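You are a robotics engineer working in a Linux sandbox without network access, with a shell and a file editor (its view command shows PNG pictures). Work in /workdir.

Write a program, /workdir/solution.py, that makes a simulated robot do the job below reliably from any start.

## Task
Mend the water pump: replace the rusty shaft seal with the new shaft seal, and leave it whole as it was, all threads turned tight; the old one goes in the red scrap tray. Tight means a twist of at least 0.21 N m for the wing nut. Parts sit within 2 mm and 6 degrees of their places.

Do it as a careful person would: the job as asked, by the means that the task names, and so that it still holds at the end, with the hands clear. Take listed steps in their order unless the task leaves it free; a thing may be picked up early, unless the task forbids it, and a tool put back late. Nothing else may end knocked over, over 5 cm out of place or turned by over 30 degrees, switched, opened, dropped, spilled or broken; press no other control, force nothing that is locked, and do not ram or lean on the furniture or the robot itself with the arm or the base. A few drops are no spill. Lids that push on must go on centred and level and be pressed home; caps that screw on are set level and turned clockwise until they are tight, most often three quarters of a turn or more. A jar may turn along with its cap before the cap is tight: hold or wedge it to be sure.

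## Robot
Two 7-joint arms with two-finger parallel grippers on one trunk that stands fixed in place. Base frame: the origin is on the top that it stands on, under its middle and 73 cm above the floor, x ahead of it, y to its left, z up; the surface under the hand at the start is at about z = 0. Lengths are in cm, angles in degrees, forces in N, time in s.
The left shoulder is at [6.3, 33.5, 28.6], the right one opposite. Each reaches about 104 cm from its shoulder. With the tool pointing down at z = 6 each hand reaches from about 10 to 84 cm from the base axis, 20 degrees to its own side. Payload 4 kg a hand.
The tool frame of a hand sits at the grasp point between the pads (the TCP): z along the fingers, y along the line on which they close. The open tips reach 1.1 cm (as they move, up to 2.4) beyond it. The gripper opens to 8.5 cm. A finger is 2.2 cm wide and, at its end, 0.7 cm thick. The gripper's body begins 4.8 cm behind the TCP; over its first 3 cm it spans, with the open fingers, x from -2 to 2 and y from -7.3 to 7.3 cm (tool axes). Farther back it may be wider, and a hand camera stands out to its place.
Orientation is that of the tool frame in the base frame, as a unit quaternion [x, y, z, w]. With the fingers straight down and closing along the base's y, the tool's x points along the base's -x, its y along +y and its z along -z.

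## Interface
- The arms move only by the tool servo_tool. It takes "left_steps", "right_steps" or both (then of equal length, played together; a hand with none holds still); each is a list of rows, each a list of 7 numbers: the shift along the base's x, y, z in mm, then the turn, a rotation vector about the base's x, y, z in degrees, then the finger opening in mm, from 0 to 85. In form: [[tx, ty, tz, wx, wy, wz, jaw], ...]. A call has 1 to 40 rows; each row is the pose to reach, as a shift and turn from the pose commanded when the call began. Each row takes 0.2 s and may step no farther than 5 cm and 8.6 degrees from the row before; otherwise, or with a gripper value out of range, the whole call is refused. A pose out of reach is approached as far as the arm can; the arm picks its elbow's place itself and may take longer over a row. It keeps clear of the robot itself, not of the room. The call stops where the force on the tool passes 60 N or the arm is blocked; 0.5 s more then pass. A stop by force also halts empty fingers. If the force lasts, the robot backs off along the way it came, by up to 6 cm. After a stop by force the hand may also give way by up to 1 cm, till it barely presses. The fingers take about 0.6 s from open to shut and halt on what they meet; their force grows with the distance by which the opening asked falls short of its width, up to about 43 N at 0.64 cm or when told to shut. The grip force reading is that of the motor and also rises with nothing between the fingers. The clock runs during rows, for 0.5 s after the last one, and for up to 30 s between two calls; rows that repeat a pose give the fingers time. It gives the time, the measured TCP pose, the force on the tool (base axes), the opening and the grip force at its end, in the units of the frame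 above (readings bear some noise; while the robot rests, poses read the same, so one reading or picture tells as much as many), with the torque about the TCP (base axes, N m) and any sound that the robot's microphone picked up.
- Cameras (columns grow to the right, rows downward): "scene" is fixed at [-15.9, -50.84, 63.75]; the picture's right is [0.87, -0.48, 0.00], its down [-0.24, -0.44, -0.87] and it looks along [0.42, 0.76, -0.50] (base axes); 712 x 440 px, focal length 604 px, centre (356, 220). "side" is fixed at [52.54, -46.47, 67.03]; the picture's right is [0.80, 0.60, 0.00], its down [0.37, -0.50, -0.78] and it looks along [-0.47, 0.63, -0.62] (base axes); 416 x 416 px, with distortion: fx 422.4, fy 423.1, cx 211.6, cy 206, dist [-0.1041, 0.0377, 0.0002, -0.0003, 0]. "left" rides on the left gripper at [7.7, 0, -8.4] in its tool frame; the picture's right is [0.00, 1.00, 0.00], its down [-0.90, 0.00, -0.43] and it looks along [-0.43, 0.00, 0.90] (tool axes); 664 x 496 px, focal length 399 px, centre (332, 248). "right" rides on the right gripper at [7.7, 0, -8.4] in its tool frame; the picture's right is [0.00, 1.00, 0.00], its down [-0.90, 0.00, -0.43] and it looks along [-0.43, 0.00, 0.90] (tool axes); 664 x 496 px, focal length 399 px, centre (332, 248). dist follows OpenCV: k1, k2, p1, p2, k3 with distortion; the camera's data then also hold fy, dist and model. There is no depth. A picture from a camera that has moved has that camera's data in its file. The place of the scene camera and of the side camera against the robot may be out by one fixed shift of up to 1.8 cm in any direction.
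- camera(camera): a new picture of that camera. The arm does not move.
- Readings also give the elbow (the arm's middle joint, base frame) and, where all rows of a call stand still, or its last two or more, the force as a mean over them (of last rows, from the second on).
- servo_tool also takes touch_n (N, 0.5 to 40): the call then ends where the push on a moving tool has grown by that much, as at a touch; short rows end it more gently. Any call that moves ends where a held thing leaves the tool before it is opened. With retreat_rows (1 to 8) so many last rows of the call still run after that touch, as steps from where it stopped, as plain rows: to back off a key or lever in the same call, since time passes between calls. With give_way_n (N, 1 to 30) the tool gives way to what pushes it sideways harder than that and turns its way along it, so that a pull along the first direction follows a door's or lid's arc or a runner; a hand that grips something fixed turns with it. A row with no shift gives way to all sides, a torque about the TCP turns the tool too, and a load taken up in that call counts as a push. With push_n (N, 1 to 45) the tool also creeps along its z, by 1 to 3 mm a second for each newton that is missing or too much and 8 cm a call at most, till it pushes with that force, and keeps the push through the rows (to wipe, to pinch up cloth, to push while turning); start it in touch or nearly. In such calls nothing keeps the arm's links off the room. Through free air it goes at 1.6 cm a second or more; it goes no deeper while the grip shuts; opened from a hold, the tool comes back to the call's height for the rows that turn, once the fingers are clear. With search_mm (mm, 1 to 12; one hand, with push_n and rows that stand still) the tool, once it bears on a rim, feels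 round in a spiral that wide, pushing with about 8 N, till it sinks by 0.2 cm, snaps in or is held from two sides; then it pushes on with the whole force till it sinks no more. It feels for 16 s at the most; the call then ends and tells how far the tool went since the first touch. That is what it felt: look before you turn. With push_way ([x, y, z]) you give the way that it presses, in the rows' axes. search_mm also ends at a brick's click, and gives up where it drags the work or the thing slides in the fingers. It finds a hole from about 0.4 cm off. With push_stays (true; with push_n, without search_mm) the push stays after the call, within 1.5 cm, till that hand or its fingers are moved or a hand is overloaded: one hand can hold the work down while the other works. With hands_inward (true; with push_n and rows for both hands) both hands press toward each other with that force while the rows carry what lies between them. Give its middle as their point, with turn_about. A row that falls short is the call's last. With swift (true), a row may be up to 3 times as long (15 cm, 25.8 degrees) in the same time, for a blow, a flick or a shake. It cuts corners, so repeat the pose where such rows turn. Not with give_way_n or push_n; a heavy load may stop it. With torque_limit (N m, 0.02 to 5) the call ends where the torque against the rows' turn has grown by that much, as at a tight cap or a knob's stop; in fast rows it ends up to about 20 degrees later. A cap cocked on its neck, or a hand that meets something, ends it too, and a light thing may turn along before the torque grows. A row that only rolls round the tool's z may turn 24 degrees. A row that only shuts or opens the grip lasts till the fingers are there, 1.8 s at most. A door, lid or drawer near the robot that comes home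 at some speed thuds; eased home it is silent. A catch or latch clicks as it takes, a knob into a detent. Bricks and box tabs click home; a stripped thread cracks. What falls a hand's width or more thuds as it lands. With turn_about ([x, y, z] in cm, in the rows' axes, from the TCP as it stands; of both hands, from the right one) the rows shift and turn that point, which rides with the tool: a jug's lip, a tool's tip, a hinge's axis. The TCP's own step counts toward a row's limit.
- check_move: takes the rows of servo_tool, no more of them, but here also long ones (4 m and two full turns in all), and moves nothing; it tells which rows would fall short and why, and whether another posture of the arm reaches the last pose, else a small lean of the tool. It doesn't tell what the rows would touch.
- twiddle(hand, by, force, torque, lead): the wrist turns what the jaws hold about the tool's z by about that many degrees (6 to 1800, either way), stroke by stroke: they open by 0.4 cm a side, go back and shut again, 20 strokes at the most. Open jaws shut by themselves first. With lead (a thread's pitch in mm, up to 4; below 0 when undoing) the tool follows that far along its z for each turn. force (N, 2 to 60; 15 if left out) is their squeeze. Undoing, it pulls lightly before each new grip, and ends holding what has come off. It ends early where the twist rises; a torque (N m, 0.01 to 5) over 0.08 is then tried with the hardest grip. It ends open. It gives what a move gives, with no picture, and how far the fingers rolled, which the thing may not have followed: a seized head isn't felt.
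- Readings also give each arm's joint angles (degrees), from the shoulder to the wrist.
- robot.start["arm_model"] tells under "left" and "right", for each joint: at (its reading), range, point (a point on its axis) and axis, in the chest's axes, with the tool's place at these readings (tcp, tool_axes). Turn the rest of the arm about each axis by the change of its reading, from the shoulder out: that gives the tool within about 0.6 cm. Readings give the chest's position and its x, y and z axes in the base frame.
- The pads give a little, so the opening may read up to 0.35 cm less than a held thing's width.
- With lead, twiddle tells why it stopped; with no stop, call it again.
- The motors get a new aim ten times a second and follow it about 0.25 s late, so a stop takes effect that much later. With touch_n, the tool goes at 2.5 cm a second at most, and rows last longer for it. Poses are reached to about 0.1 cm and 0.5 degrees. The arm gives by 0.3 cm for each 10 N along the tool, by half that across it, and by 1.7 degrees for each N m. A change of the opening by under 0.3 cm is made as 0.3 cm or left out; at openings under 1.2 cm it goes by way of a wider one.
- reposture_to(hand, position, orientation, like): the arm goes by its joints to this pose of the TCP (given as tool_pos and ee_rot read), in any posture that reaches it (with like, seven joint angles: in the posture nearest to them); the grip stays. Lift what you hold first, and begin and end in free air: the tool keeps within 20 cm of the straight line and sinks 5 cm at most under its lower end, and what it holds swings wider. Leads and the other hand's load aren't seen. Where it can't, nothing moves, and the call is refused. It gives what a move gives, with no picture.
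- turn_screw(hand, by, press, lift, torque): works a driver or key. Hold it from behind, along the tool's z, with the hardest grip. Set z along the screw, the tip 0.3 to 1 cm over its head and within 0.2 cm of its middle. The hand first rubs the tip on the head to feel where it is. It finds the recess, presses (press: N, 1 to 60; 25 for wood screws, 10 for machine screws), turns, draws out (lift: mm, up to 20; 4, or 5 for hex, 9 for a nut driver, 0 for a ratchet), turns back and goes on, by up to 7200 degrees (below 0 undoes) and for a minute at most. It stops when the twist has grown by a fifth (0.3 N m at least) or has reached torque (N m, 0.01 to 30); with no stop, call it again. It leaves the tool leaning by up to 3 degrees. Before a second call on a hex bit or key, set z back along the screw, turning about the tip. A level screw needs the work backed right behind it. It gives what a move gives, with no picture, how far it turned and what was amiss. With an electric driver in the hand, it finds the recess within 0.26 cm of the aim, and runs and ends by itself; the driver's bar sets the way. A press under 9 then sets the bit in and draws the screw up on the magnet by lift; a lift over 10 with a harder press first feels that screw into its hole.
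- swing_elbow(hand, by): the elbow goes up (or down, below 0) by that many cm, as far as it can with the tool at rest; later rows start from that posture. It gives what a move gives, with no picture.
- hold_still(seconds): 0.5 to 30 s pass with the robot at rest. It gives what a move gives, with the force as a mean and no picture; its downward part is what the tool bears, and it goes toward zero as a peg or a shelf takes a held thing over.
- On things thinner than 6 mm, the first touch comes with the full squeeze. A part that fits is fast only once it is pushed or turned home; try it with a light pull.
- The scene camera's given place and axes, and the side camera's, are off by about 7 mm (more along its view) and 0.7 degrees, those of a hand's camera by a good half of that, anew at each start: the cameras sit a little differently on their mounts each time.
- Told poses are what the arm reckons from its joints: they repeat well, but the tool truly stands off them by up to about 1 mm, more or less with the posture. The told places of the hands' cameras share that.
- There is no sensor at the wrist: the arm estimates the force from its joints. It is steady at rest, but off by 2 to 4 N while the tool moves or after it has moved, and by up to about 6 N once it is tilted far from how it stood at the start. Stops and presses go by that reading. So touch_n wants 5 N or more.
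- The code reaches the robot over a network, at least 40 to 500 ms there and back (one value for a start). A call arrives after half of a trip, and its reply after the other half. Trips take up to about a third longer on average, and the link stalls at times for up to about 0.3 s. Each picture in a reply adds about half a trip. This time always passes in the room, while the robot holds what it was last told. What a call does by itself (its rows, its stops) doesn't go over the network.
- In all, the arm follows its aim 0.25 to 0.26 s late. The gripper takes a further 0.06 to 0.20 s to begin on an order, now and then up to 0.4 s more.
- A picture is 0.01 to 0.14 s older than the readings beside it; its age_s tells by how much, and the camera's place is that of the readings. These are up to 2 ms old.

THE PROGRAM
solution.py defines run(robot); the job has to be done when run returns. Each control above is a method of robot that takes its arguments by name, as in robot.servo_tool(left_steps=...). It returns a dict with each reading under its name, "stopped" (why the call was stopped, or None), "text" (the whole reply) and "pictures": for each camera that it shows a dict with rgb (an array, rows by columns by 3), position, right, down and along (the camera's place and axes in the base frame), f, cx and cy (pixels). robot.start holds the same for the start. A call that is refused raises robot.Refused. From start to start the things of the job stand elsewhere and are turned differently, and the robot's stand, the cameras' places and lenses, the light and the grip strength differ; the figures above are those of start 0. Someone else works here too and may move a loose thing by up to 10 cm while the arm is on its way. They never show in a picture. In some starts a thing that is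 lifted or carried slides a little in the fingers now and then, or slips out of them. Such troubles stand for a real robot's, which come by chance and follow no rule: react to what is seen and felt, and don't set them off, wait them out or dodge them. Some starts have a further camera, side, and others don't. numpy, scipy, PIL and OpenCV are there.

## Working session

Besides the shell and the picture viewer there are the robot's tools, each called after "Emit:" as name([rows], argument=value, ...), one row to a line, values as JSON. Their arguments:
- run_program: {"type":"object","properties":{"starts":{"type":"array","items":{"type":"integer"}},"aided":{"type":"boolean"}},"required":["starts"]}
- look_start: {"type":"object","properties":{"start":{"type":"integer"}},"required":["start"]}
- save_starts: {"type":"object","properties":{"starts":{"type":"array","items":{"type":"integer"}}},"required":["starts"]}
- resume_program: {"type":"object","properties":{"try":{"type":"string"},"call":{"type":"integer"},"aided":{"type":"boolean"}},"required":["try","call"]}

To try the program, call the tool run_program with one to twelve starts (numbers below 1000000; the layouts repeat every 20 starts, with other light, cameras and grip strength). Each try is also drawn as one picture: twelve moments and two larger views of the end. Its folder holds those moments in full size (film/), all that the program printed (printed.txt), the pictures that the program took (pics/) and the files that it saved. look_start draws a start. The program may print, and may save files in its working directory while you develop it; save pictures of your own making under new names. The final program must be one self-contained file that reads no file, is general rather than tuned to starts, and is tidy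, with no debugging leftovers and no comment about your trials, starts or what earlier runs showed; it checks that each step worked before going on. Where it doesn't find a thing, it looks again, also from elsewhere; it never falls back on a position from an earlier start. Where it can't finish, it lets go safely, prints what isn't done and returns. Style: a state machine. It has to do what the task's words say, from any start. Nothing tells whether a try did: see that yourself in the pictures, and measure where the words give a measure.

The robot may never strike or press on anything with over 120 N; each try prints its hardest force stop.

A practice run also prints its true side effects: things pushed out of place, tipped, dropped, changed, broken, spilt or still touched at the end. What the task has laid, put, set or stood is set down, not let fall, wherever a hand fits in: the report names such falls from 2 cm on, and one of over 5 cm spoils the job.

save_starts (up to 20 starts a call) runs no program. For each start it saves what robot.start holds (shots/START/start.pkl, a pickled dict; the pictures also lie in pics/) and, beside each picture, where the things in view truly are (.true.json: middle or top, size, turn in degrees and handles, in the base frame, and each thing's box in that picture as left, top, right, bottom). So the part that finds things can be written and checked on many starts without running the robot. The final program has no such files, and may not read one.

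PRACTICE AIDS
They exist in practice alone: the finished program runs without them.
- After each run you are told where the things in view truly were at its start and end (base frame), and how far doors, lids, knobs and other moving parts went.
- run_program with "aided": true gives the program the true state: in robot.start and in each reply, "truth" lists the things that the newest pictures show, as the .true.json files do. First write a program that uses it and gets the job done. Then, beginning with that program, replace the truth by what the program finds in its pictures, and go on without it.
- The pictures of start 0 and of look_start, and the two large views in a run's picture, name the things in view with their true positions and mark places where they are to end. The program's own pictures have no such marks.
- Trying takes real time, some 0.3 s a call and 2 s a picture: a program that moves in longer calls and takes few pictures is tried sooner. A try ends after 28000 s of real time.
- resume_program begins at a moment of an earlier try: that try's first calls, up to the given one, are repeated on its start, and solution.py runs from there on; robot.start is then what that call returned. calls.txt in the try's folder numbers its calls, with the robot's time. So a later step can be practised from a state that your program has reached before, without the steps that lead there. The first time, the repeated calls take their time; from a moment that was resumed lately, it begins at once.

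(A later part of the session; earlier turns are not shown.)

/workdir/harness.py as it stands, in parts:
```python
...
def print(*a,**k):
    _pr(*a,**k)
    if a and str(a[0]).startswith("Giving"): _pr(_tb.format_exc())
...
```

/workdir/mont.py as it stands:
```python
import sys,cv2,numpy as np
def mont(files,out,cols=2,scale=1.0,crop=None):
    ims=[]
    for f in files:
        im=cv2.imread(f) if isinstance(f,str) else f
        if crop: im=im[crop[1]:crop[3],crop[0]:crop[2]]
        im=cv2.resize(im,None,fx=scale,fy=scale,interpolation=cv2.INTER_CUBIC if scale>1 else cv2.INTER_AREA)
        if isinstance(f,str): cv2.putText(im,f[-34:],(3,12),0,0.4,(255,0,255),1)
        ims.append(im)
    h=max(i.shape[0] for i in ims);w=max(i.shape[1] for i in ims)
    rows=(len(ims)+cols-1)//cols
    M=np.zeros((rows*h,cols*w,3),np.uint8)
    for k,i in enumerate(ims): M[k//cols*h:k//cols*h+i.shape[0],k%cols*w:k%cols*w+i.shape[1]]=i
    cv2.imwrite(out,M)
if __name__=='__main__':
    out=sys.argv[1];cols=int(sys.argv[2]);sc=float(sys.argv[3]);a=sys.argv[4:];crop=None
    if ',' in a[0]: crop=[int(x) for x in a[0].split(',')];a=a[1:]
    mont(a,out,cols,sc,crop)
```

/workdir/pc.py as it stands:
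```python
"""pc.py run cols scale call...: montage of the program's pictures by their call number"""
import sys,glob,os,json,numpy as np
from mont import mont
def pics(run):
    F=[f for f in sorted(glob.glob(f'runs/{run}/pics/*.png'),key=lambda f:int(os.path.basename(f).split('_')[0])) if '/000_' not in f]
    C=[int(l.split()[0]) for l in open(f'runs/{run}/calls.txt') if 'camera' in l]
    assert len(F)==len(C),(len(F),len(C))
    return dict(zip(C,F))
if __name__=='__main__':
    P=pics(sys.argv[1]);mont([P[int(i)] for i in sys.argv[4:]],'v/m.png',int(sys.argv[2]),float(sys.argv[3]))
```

Emit:
run_program(starts=[540203,651309,762410,873511,984612,95714,106815,217917,329018,440119,551206,662300])

```text
start 540203: the program ran to its end; ended at 1222 s after 507 calls; force stops 0; side effects: none; picture: runs/034_start540203/film.png
truly, at the start (base frame, cm): new shaft seal middle [23.5, -17.7, 0.8], turned 120.0 degrees; brass impeller middle [29.0, -2.0, 13.2], turned -90.0 degrees; pump cover middle [27.8, -2.0, 13.4], turned -90.0 degrees; wing nut middle [29.0, 3.6, 15.0], turned -90.0 degrees; wing nut middle [29.0, -7.6, 15.0], turned -90.0 degrees; red scrap tray top [23.9, 20.5, 0.4], turned -81.0 degrees; leaflet middle [56.3, -1.5, 13.3], turned -78.0 degrees; red scrap tray middle [23.9, 20.5, 1.5], turned -81.0 degrees
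truly, at the end (base frame, cm): new shaft seal middle [29.0, -2.0, 11.5], turned 137.0 degrees; brass impeller middle [29.0, -2.0, 13.2], turned -90.0 degrees; pump cover middle [27.8, -2.0, 13.4], turned -90.0 degrees; wing nut middle [29.0, 3.6, 15.0], turned 84.0 degrees; wing nut middle [29.0, -7.6, 15.0], turned 74.0 degrees; rusty shaft seal middle [24.2, 18.1, 1.2], turned -70.0 degrees; red scrap tray top [23.9, 20.5, 0.4], turned -81.0 degrees; red scrap tray middle [23.9, 20.5, 1.5], turned -81.0 degrees; leaflet middle [56.3, -1.5, 13.3], turned -78.0 degrees
carry: the left hand has lost what it held
take: the left hand has lost what it held
The first wing nut took a twist of 0.46 N m.
The second wing nut took a twist of 0.46 N m.
The pump is mended.

start 651309: the program ran to its end; ended at 1330 s after 540 calls; force stops 0; side effects: none; picture: runs/034_start651309/film.png
truly, at the start (base frame, cm): new shaft seal middle [16.0, 10.6, 0.8], turned -54.0 degrees; brass impeller middle [29.0, -12.0, 13.2], turned -90.0 degrees; pump cover middle [27.8, -12.0, 13.4], turned -90.0 degrees; wing nut middle [29.0, -6.4, 15.0], turned -90.0 degrees; wing nut middle [29.0, -17.6, 15.0], turned -90.0 degrees; red scrap tray top [33.5, 8.7, 0.4], turned -54.0 degrees; leaflet middle [53.6, -13.0, 13.3], turned -89.0 degrees; red scrap tray middle [33.5, 8.7, 1.5], turned -54.0 degrees
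truly, at the end (base frame, cm): new shaft seal middle [29.0, -12.0, 11.5], turned -52.0 degrees; brass impeller middle [29.0, -12.0, 13.2], turned -90.0 degrees; pump cover middle [27.8, -12.0, 13.4], turned -90.0 degrees; wing nut middle [29.0, -6.4, 15.0], turned -98.0 degrees; wing nut middle [29.0, -17.6, 15.0], turned -110.0 degrees; rusty shaft seal middle [33.4, 8.7, 1.2], turned -70.0 degrees; red scrap tray top [33.5, 8.7, 0.4], turned -54.0 degrees; leaflet middle [53.6, -13.0, 13.3], turned -89.0 degrees; red scrap tray middle [33.5, 8.7, 1.5], turned -54.0 degrees
carry: the left hand has lost what it held
The first wing nut took a twist of 0.42 N m.
The second wing nut took a twist of 0.31 N m.
The pump is mended.

start 762410: the program ran to its end; ended at 1104 s after 493 calls; force stops 0; side effects: none; picture: runs/034_start762410/film.png
truly, at the start (base frame, cm): new shaft seal middle [33.6, 7.5, 0.8], turned 98.0 degrees; brass impeller middle [29.0, -7.0, 13.2], turned -90.0 degrees; pump cover middle [27.8, -7.0, 13.4], turned -90.0 degrees; wing nut middle [29.0, -1.4, 15.0], turned -90.0 degrees; wing nut middle [29.0, -12.6, 15.0], turned -90.0 degrees; red scrap tray top [14.0, 12.6, 0.4], turned 93.0 degrees; leaflet middle [51.9, 7.0, 13.3], turned -85.0 degrees; red scrap tray middle [14.0, 12.6, 1.5], turned 93.0 degrees
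truly, at the end (base frame, cm): new shaft seal middle [29.0, -7.0, 11.5], turned 115.0 degrees; brass impeller middle [29.0, -7.0, 13.2], turned -90.0 degrees; pump cover middle [27.8, -7.0, 13.4], turned -90.0 degrees; wing nut middle [29.0, -1.4, 15.0], turned 82.0 degrees; wing nut middle [29.0, -12.6, 15.0], turned 75.0 degrees; rusty shaft seal middle [14.0, 10.1, 1.2], turned 170.0 degrees; red scrap tray top [14.0, 12.6, 0.4], turned 93.0 degrees; leaflet middle [51.9, 7.0, 13.3], turned -85.0 degrees; red scrap tray middle [14.0, 12.6, 1.5], turned 93.0 degrees
set_down: the left hand has lost what it held
carry: the left hand has lost what it held
The first wing nut took a twist of 0.40 N m.
The second wing nut took a twist of 0.38 N m.
The pump is mended.

start 873511: the program ran to its end; ended at 1054 s after 456 calls; force stops 0; side effects: none; picture: runs/034_start873511/film.png
truly, at the start (base frame, cm): new shaft seal middle [27.2, -27.0, 0.8], turned 45.0 degrees; brass impeller middle [29.0, -12.0, 13.2], turned -90.0 degrees; pump cover middle [27.8, -12.0, 13.4], turned -90.0 degrees; wing nut middle [29.0, -6.4, 15.0], turned -90.0 degrees; wing nut middle [29.0, -17.6, 15.0], turned -90.0 degrees; red scrap tray top [16.6, 11.6, 0.4], turned -82.0 degrees; leaflet middle [56.8, -12.8, 13.3], turned -100.0 degrees
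truly, at the end (base frame, cm): new shaft seal middle [29.0, -12.0, 11.5], turned 37.0 degrees; brass impeller middle [29.0, -12.0, 13.2], turned -91.0 degrees; pump cover middle [27.8, -12.0, 13.4], turned -90.0 degrees; wing nut middle [29.0, -6.4, 15.0], turned -94.0 degrees; wing nut middle [29.0, -17.6, 15.0], turned 73.0 degrees; rusty shaft seal middle [16.6, 11.7, 1.2], turned 170.0 degrees; red scrap tray top [16.6, 11.6, 0.4], turned -82.0 degrees; leaflet middle [56.8, -12.8, 13.3], turned -100.0 degrees; red scrap tray middle [16.6, 11.6, 1.5], turned -82.0 degrees
The first wing nut took a twist of 0.42 N m.
The second wing nut took a twist of 0.39 N m.
The pump is mended.

start 984612: the program ran to its end; ended at 1367 s after 523 calls; force stops 0; side effects: none; picture: runs/034_start984612/film.png
truly, at the start (base frame, cm): new shaft seal middle [33.1, -28.4, 0.8], turned -3.0 degrees; pump cover middle [22.8, -17.0, 13.4], turned -90.0 degrees; wing nut middle [24.0, -11.4, 15.0], turned -90.0 degrees; wing nut middle [24.0, -22.6, 15.0], turned -90.0 degrees; red scrap tray top [23.8, 4.1, 0.4], turned -169.0 degrees
truly, at the end (base frame, cm): new shaft seal middle [24.0, -17.0, 11.5], turned 0.0 degrees; brass impeller middle [24.0, -17.0, 13.2], turned -90.0 degrees; pump cover middle [22.8, -17.0, 13.4], turned -90.0 degrees; wing nut middle [24.0, -11.4, 15.0], turned 72.0 degrees; wing nut middle [24.0, -22.6, 15.0], turned 65.0 degrees; rusty shaft seal middle [23.8, 4.0, 1.2], turned -70.0 degrees; red scrap tray top [23.8, 4.1, 0.4], turned -169.0 degrees; red scrap tray middle [23.8, 4.1, 1.5], turned -169.0 degrees; leaflet middle [51.8, -24.5, 13.3], turned -101.0 degrees
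carry: the left hand has lost what it held
take: the fingers did not get the first wing nut
The first wing nut took a twist of 0.36 N m.
The second wing nut took a twist of -0.00 N m.
The second wing nut took a twist of 0.34 N m.
The pump is mended.

start 95714: the program ran to its end; ended at 1104 s after 472 calls; force stops 0; side effects: none; picture: runs/034_start95714/film.png
truly, at the start (base frame, cm): new shaft seal middle [31.7, 8.1, 0.8], turned -150.0 degrees; brass impeller middle [24.0, -7.0, 13.2], turned -90.0 degrees; pump cover middle [22.8, -7.0, 13.4], turned -90.0 degrees; wing nut middle [24.0, -1.4, 15.0], turned -90.0 degrees; wing nut middle [24.0, -12.6, 15.0], turned -90.0 degrees; red scrap tray top [35.2, 21.8, 0.4], turned -52.0 degrees; leaflet middle [46.2, -14.7, 13.3], turned -92.0 degrees; red scrap tray middle [35.2, 21.8, 1.5], turned -52.0 degrees
truly, at the end (base frame, cm): brass impeller middle [24.0, -7.0, 13.2], turned -90.0 degrees; pump cover middle [22.8, -7.0, 13.4], turned -90.0 degrees; wing nut middle [24.0, -1.4, 15.0], turned -104.0 degrees; wing nut middle [24.0, -12.6, 15.0], turned 70.0 degrees; rusty shaft seal middle [35.2, 21.9, 1.2], turned -50.0 degrees; red scrap tray top [35.2, 21.8, 0.4], turned -52.0 degrees; leaflet middle [46.2, -14.7, 13.3], turned -92.0 degrees; red scrap tray middle [35.2, 21.8, 1.5], turned -52.0 degrees
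take: the fingers did not get the cover
The first wing nut took a twist of 0.40 N m.
The second wing nut took a twist of 0.34 N m.
The pump is mended.

start 106815: the program ran to its end; ended at 1148 s after 470 calls; force stops 0; side effects: none; picture: runs/034_start106815/film.png
truly, at the start (base frame, cm): new shaft seal middle [29.5, -29.5, 0.8], turned -38.0 degrees; brass impeller middle [29.0, -17.0, 13.2], turned -90.0 degrees; pump cover middle [27.8, -17.0, 13.4], turned -90.0 degrees; wing nut middle [29.0, -11.4, 15.0], turned -90.0 degrees; wing nut middle [29.0, -22.6, 15.0], turned -90.0 degrees; red scrap tray top [23.3, 8.7, 0.4], turned -69.0 degrees; leaflet middle [53.8, -7.4, 13.3], turned -97.0 degrees
truly, at the end (base frame, cm): new shaft seal middle [29.0, -17.0, 11.5], turned -32.0 degrees; brass impeller middle [29.0, -17.0, 13.2], turned -90.0 degrees; pump cover middle [27.8, -17.0, 13.4], turned -90.0 degrees; wing nut middle [29.0, -11.4, 15.0], turned -107.0 degrees; wing nut middle [29.0, -22.6, 15.0], turned -114.0 degrees; rusty shaft seal middle [23.4, 8.4, 1.2], turned -90.0 degrees; red scrap tray top [23.3, 8.7, 0.4], turned -69.0 degrees; leaflet middle [53.8, -7.4, 13.3], turned -97.0 degrees; red scrap tray middle [23.3, 8.7, 1.5], turned -69.0 degrees
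The first wing nut took a twist of 0.42 N m.
The second wing nut took a twist of 0.38 N m.
The pump is mended.

start 217917: the program ran to its end; ended at 1163 s after 467 calls; force stops 0; side effects: none; picture: runs/034_start217917/film.png
truly, at the start (base frame, cm): new shaft seal middle [14.3, -14.8, 0.8], turned -79.0 degrees; brass impeller middle [29.0, -12.0, 13.2], turned -90.0 degrees; pump cover middle [27.8, -12.0, 13.4], turned -90.0 degrees; wing nut middle [29.0, -6.4, 15.0], turned -90.0 degrees; wing nut middle [29.0, -17.6, 15.0], turned -90.0 degrees; red scrap tray top [24.7, 9.4, 0.4], turned 128.0 degrees; leaflet middle [57.4, 0.8, 13.3], turned -90.0 degrees; red scrap tray middle [24.7, 9.4, 1.5], turned 128.0 degrees
truly, at the end (base frame, cm): brass impeller middle [29.0, -12.0, 13.2], turned -90.0 degrees; pump cover middle [27.8, -12.0, 13.4], turned -90.0 degrees; wing nut middle [29.0, -6.4, 15.0], turned -104.0 degrees; wing nut middle [29.0, -17.6, 15.0], turned 70.0 degrees; rusty shaft seal middle [24.7, 9.4, 1.2], turned -72.0 degrees; red scrap tray top [24.7, 9.4, 0.4], turned 128.0 degrees; red scrap tray middle [24.7, 9.4, 1.5], turned 128.0 degrees; leaflet middle [57.4, 0.8, 13.3], turned -90.0 degrees
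The first wing nut took a twist of 0.53 N m.
The second wing nut took a twist of 0.37 N m.
The pump is mended.

start 329018: the program ran to its end; ended at 1162 s after 471 calls; force stops 0; side effects: none; picture: runs/034_start329018/film.png
truly, at the start (base frame, cm): new shaft seal middle [18.2, -6.4, 0.8], turned -144.0 degrees; brass impeller middle [29.0, -17.0, 13.2], turned -90.0 degrees; pump cover middle [27.8, -17.0, 13.4], turned -90.0 degrees; wing nut middle [29.0, -11.4, 15.0], turned -90.0 degrees; wing nut middle [29.0, -22.6, 15.0], turned -90.0 degrees; red scrap tray top [27.0, 7.8, 0.4], turned -57.0 degrees; leaflet middle [59.0, -9.0, 13.3], turned -94.0 degrees; red scrap tray middle [27.0, 7.8, 1.5], turned -57.0 degrees
truly, at the end (base frame, cm): new shaft seal middle [29.0, -17.0, 11.5], turned -143.0 degrees; brass impeller middle [29.0, -17.0, 13.2], turned -90.0 degrees; pump cover middle [27.8, -17.0, 13.4], turned -90.0 degrees; wing nut middle [29.0, -11.4, 15.0], turned 70.0 degrees; wing nut middle [29.0, -22.6, 15.0], turned -116.0 degrees; rusty shaft seal middle [27.1, 7.8, 1.2], turned -69.0 degrees; red scrap tray top [27.0, 7.8, 0.4], turned -57.0 degrees; red scrap tray middle [27.0, 7.8, 1.5], turned -57.0 degrees; leaflet middle [59.0, -9.0, 13.3], turned -94.0 degrees
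The first wing nut took a twist of 0.35 N m.
The second wing nut took a twist of 0.50 N m.
The pump is mended.

start 440119: the program ran to its end; ended at 1122 s after 473 calls; force stops 0; side effects: none; picture: runs/034_start440119/film.png
truly, at the start (base frame, cm): new shaft seal middle [6.0, -16.3, 0.8], turned 164.0 degrees; pump cover middle [17.8, -12.0, 13.4], turned -90.0 degrees; wing nut middle [19.0, -6.4, 15.0], turned -90.0 degrees; wing nut middle [19.0, -17.6, 15.0], turned -90.0 degrees; red scrap tray top [24.0, 17.9, 0.4], turned -52.0 degrees; leaflet middle [46.1, -5.7, 13.3], turned -96.0 degrees
truly, at the end (base frame, cm): new shaft seal middle [19.0, -12.0, 11.5], turned -159.0 degrees; brass impeller middle [19.0, -12.0, 13.2], turned -90.0 degrees; pump cover middle [17.8, -12.0, 13.4], turned -90.0 degrees; wing nut middle [19.0, -6.4, 15.0], turned 63.0 degrees; wing nut middle [19.0, -17.6, 15.0], turned -119.0 degrees; rusty shaft seal middle [24.1, 17.7, 1.2], turned -170.0 degrees; red scrap tray top [24.0, 17.9, 0.4], turned -52.0 degrees; leaflet middle [46.1, -5.7, 13.3], turned -96.0 degrees; red scrap tray middle [24.0, 17.9, 1.5], turned -52.0 degrees
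The first wing nut took a twist of 0.48 N m.
The second wing nut took a twist of 0.41 N m.
The pump is mended.

start 551206: the program ran to its end; ended at 1224 s after 492 calls; force stops 0; side effects: none; picture: runs/034_start551206/film.png
truly, at the start (base frame, cm): new shaft seal middle [14.9, -25.6, 0.8], turned 119.0 degrees; pump cover middle [17.8, -17.0, 13.4], turned -90.0 degrees; wing nut middle [19.0, -11.4, 15.0], turned -90.0 degrees; wing nut middle [19.0, -22.6, 15.0], turned -90.0 degrees; red scrap tray top [16.7, 3.0, 0.4], turned 17.0 degrees; leaflet middle [42.1, -19.8, 13.3], turned -72.0 degrees
truly, at the end (base frame, cm): new shaft seal middle [19.0, -17.0, 11.5], turned -85.0 degrees; brass impeller middle [19.0, -17.0, 13.2], turned -90.0 degrees; pump cover middle [17.9, -17.0, 13.4], turned -90.0 degrees; wing nut middle [19.0, -11.4, 15.0], turned -119.0 degrees; wing nut middle [19.0, -22.6, 15.0], turned 58.0 degrees; rusty shaft seal middle [16.8, 2.8, 1.2], turned -90.0 degrees; red scrap tray top [16.7, 3.0, 0.4], turned 17.0 degrees; leaflet middle [42.1, -19.8, 13.3], turned -72.0 degrees; red scrap tray middle [16.7, 3.0, 1.5], turned 17.0 degrees
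The first wing nut took a twist of 0.33 N m.
The second wing nut took a twist of 0.35 N m.
The pump is mended.

start 662300: the program ran to its end; ended at 1069 s after 461 calls; force stops 0; side effects: none; picture: runs/034_start662300/film.png
truly, at the start (base frame, cm): new shaft seal middle [28.1, 5.7, 0.8], turned -69.0 degrees; brass impeller middle [24.0, -7.0, 13.2], turned -90.0 degrees; pump cover middle [22.8, -7.0, 13.4], turned -90.0 degrees; wing nut middle [24.0, -1.4, 15.0], turned -90.0 degrees; wing nut middle [24.0, -12.6, 15.0], turned -90.0 degrees; red scrap tray top [23.8, 16.3, 0.4], turned 98.0 degrees; leaflet middle [42.8, 6.3, 13.3], turned -91.0 degrees; red scrap tray middle [23.8, 16.3, 1.5], turned 98.0 degrees
truly, at the end (base frame, cm): new shaft seal middle [24.0, -7.0, 11.5], turned -83.0 degrees; brass impeller middle [24.0, -7.0, 13.2], turned -90.0 degrees; pump cover middle [22.9, -7.0, 13.4], turned -90.0 degrees; wing nut middle [24.0, -1.4, 15.0], turned -103.0 degrees; wing nut middle [24.0, -12.6, 15.0], turned 67.0 degrees; rusty shaft seal middle [23.8, 16.3, 1.2], turned -70.0 degrees; red scrap tray top [23.8, 16.3, 0.4], turned 98.0 degrees; leaflet middle [42.8, 6.3, 13.3], turned -91.0 degrees; red scrap tray middle [23.8, 16.3, 1.5], turned 98.0 degrees
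The first wing nut took a twist of 0.43 N m.
The second wing nut took a twist of 0.38 N m.
The pump is mended.
```

```bash
cd /workdir; cmp solution.py old/final_034.py && cmp solution.py runs/034_start662300/solution.py && echo same; python3 - <<'E'
from pc import *
F=[]
for r in ('034_start95714','034_start217917'):
    P=list(pics(r).values());print(r,len(P));F+=P[-28:-16]
mont(F,'v/m.png',6,0.36)
P=list(pics('034_start762410').values());print(len(P));mont(P[8:44],'v/m2.png',6,0.33)
E
```

```text
same
034_start95714 57
034_start217917 52
61
```

View /workdir/v/m.png

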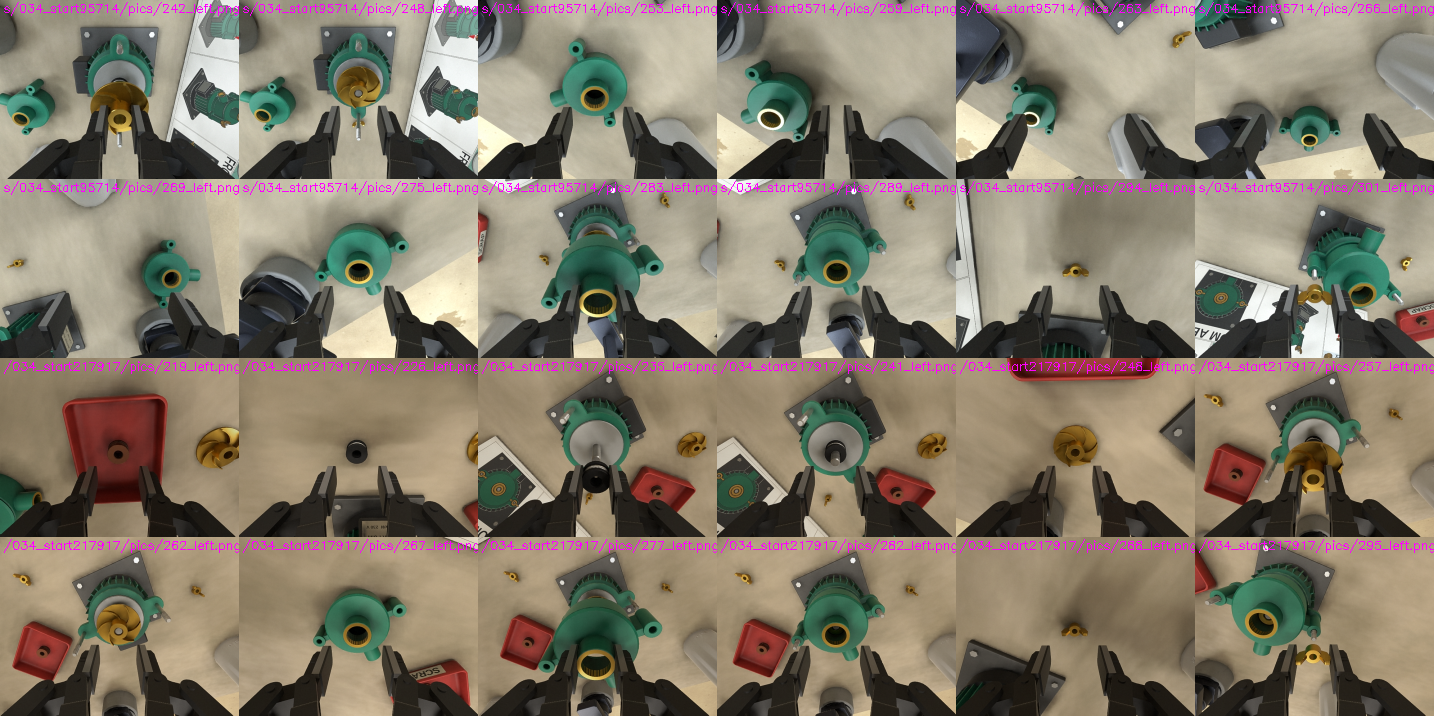

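View /workdir/v/m2.png

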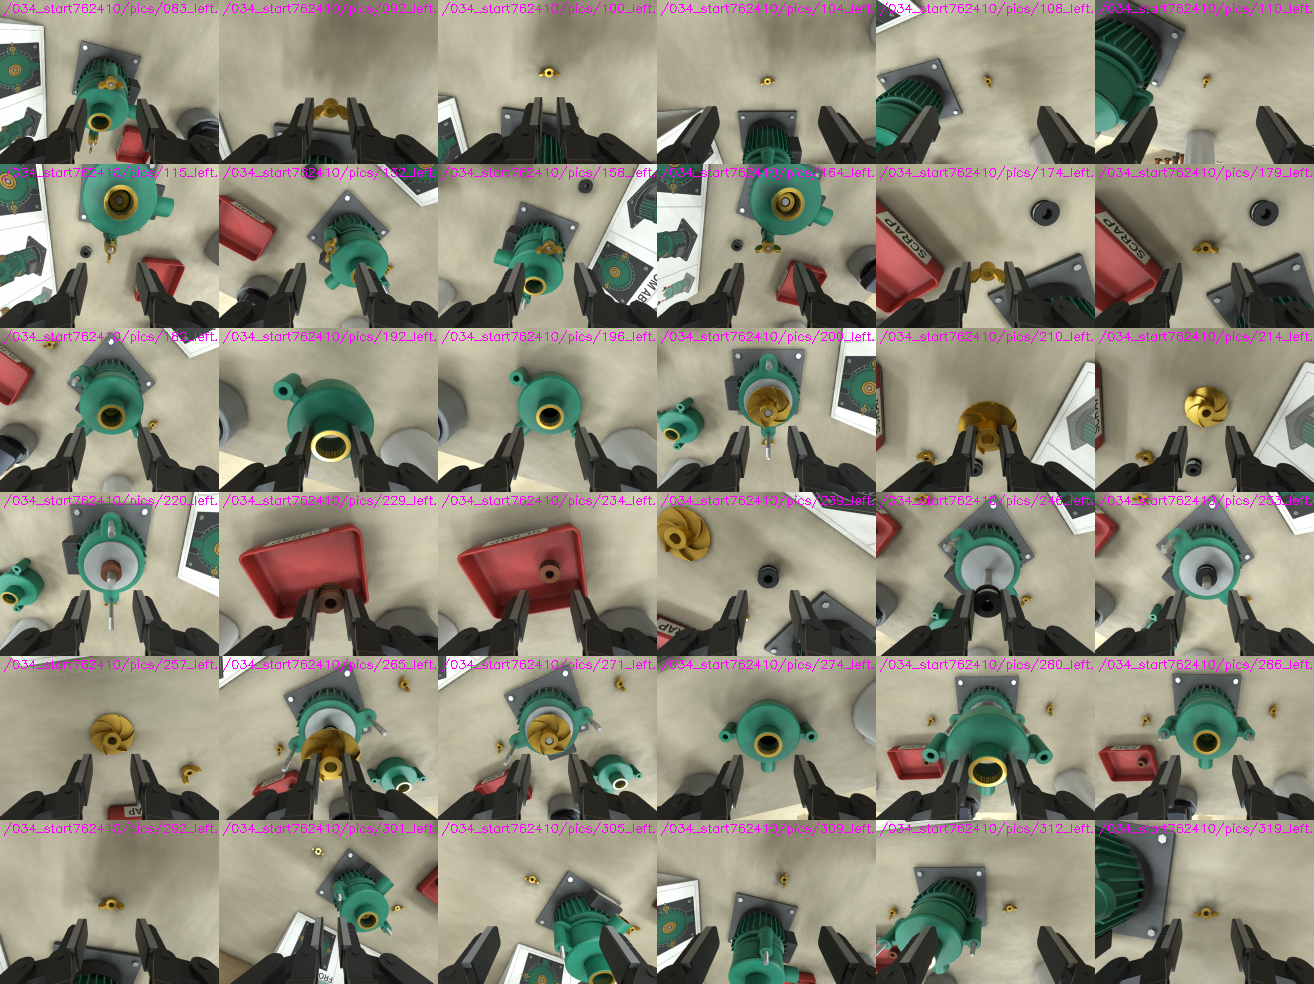

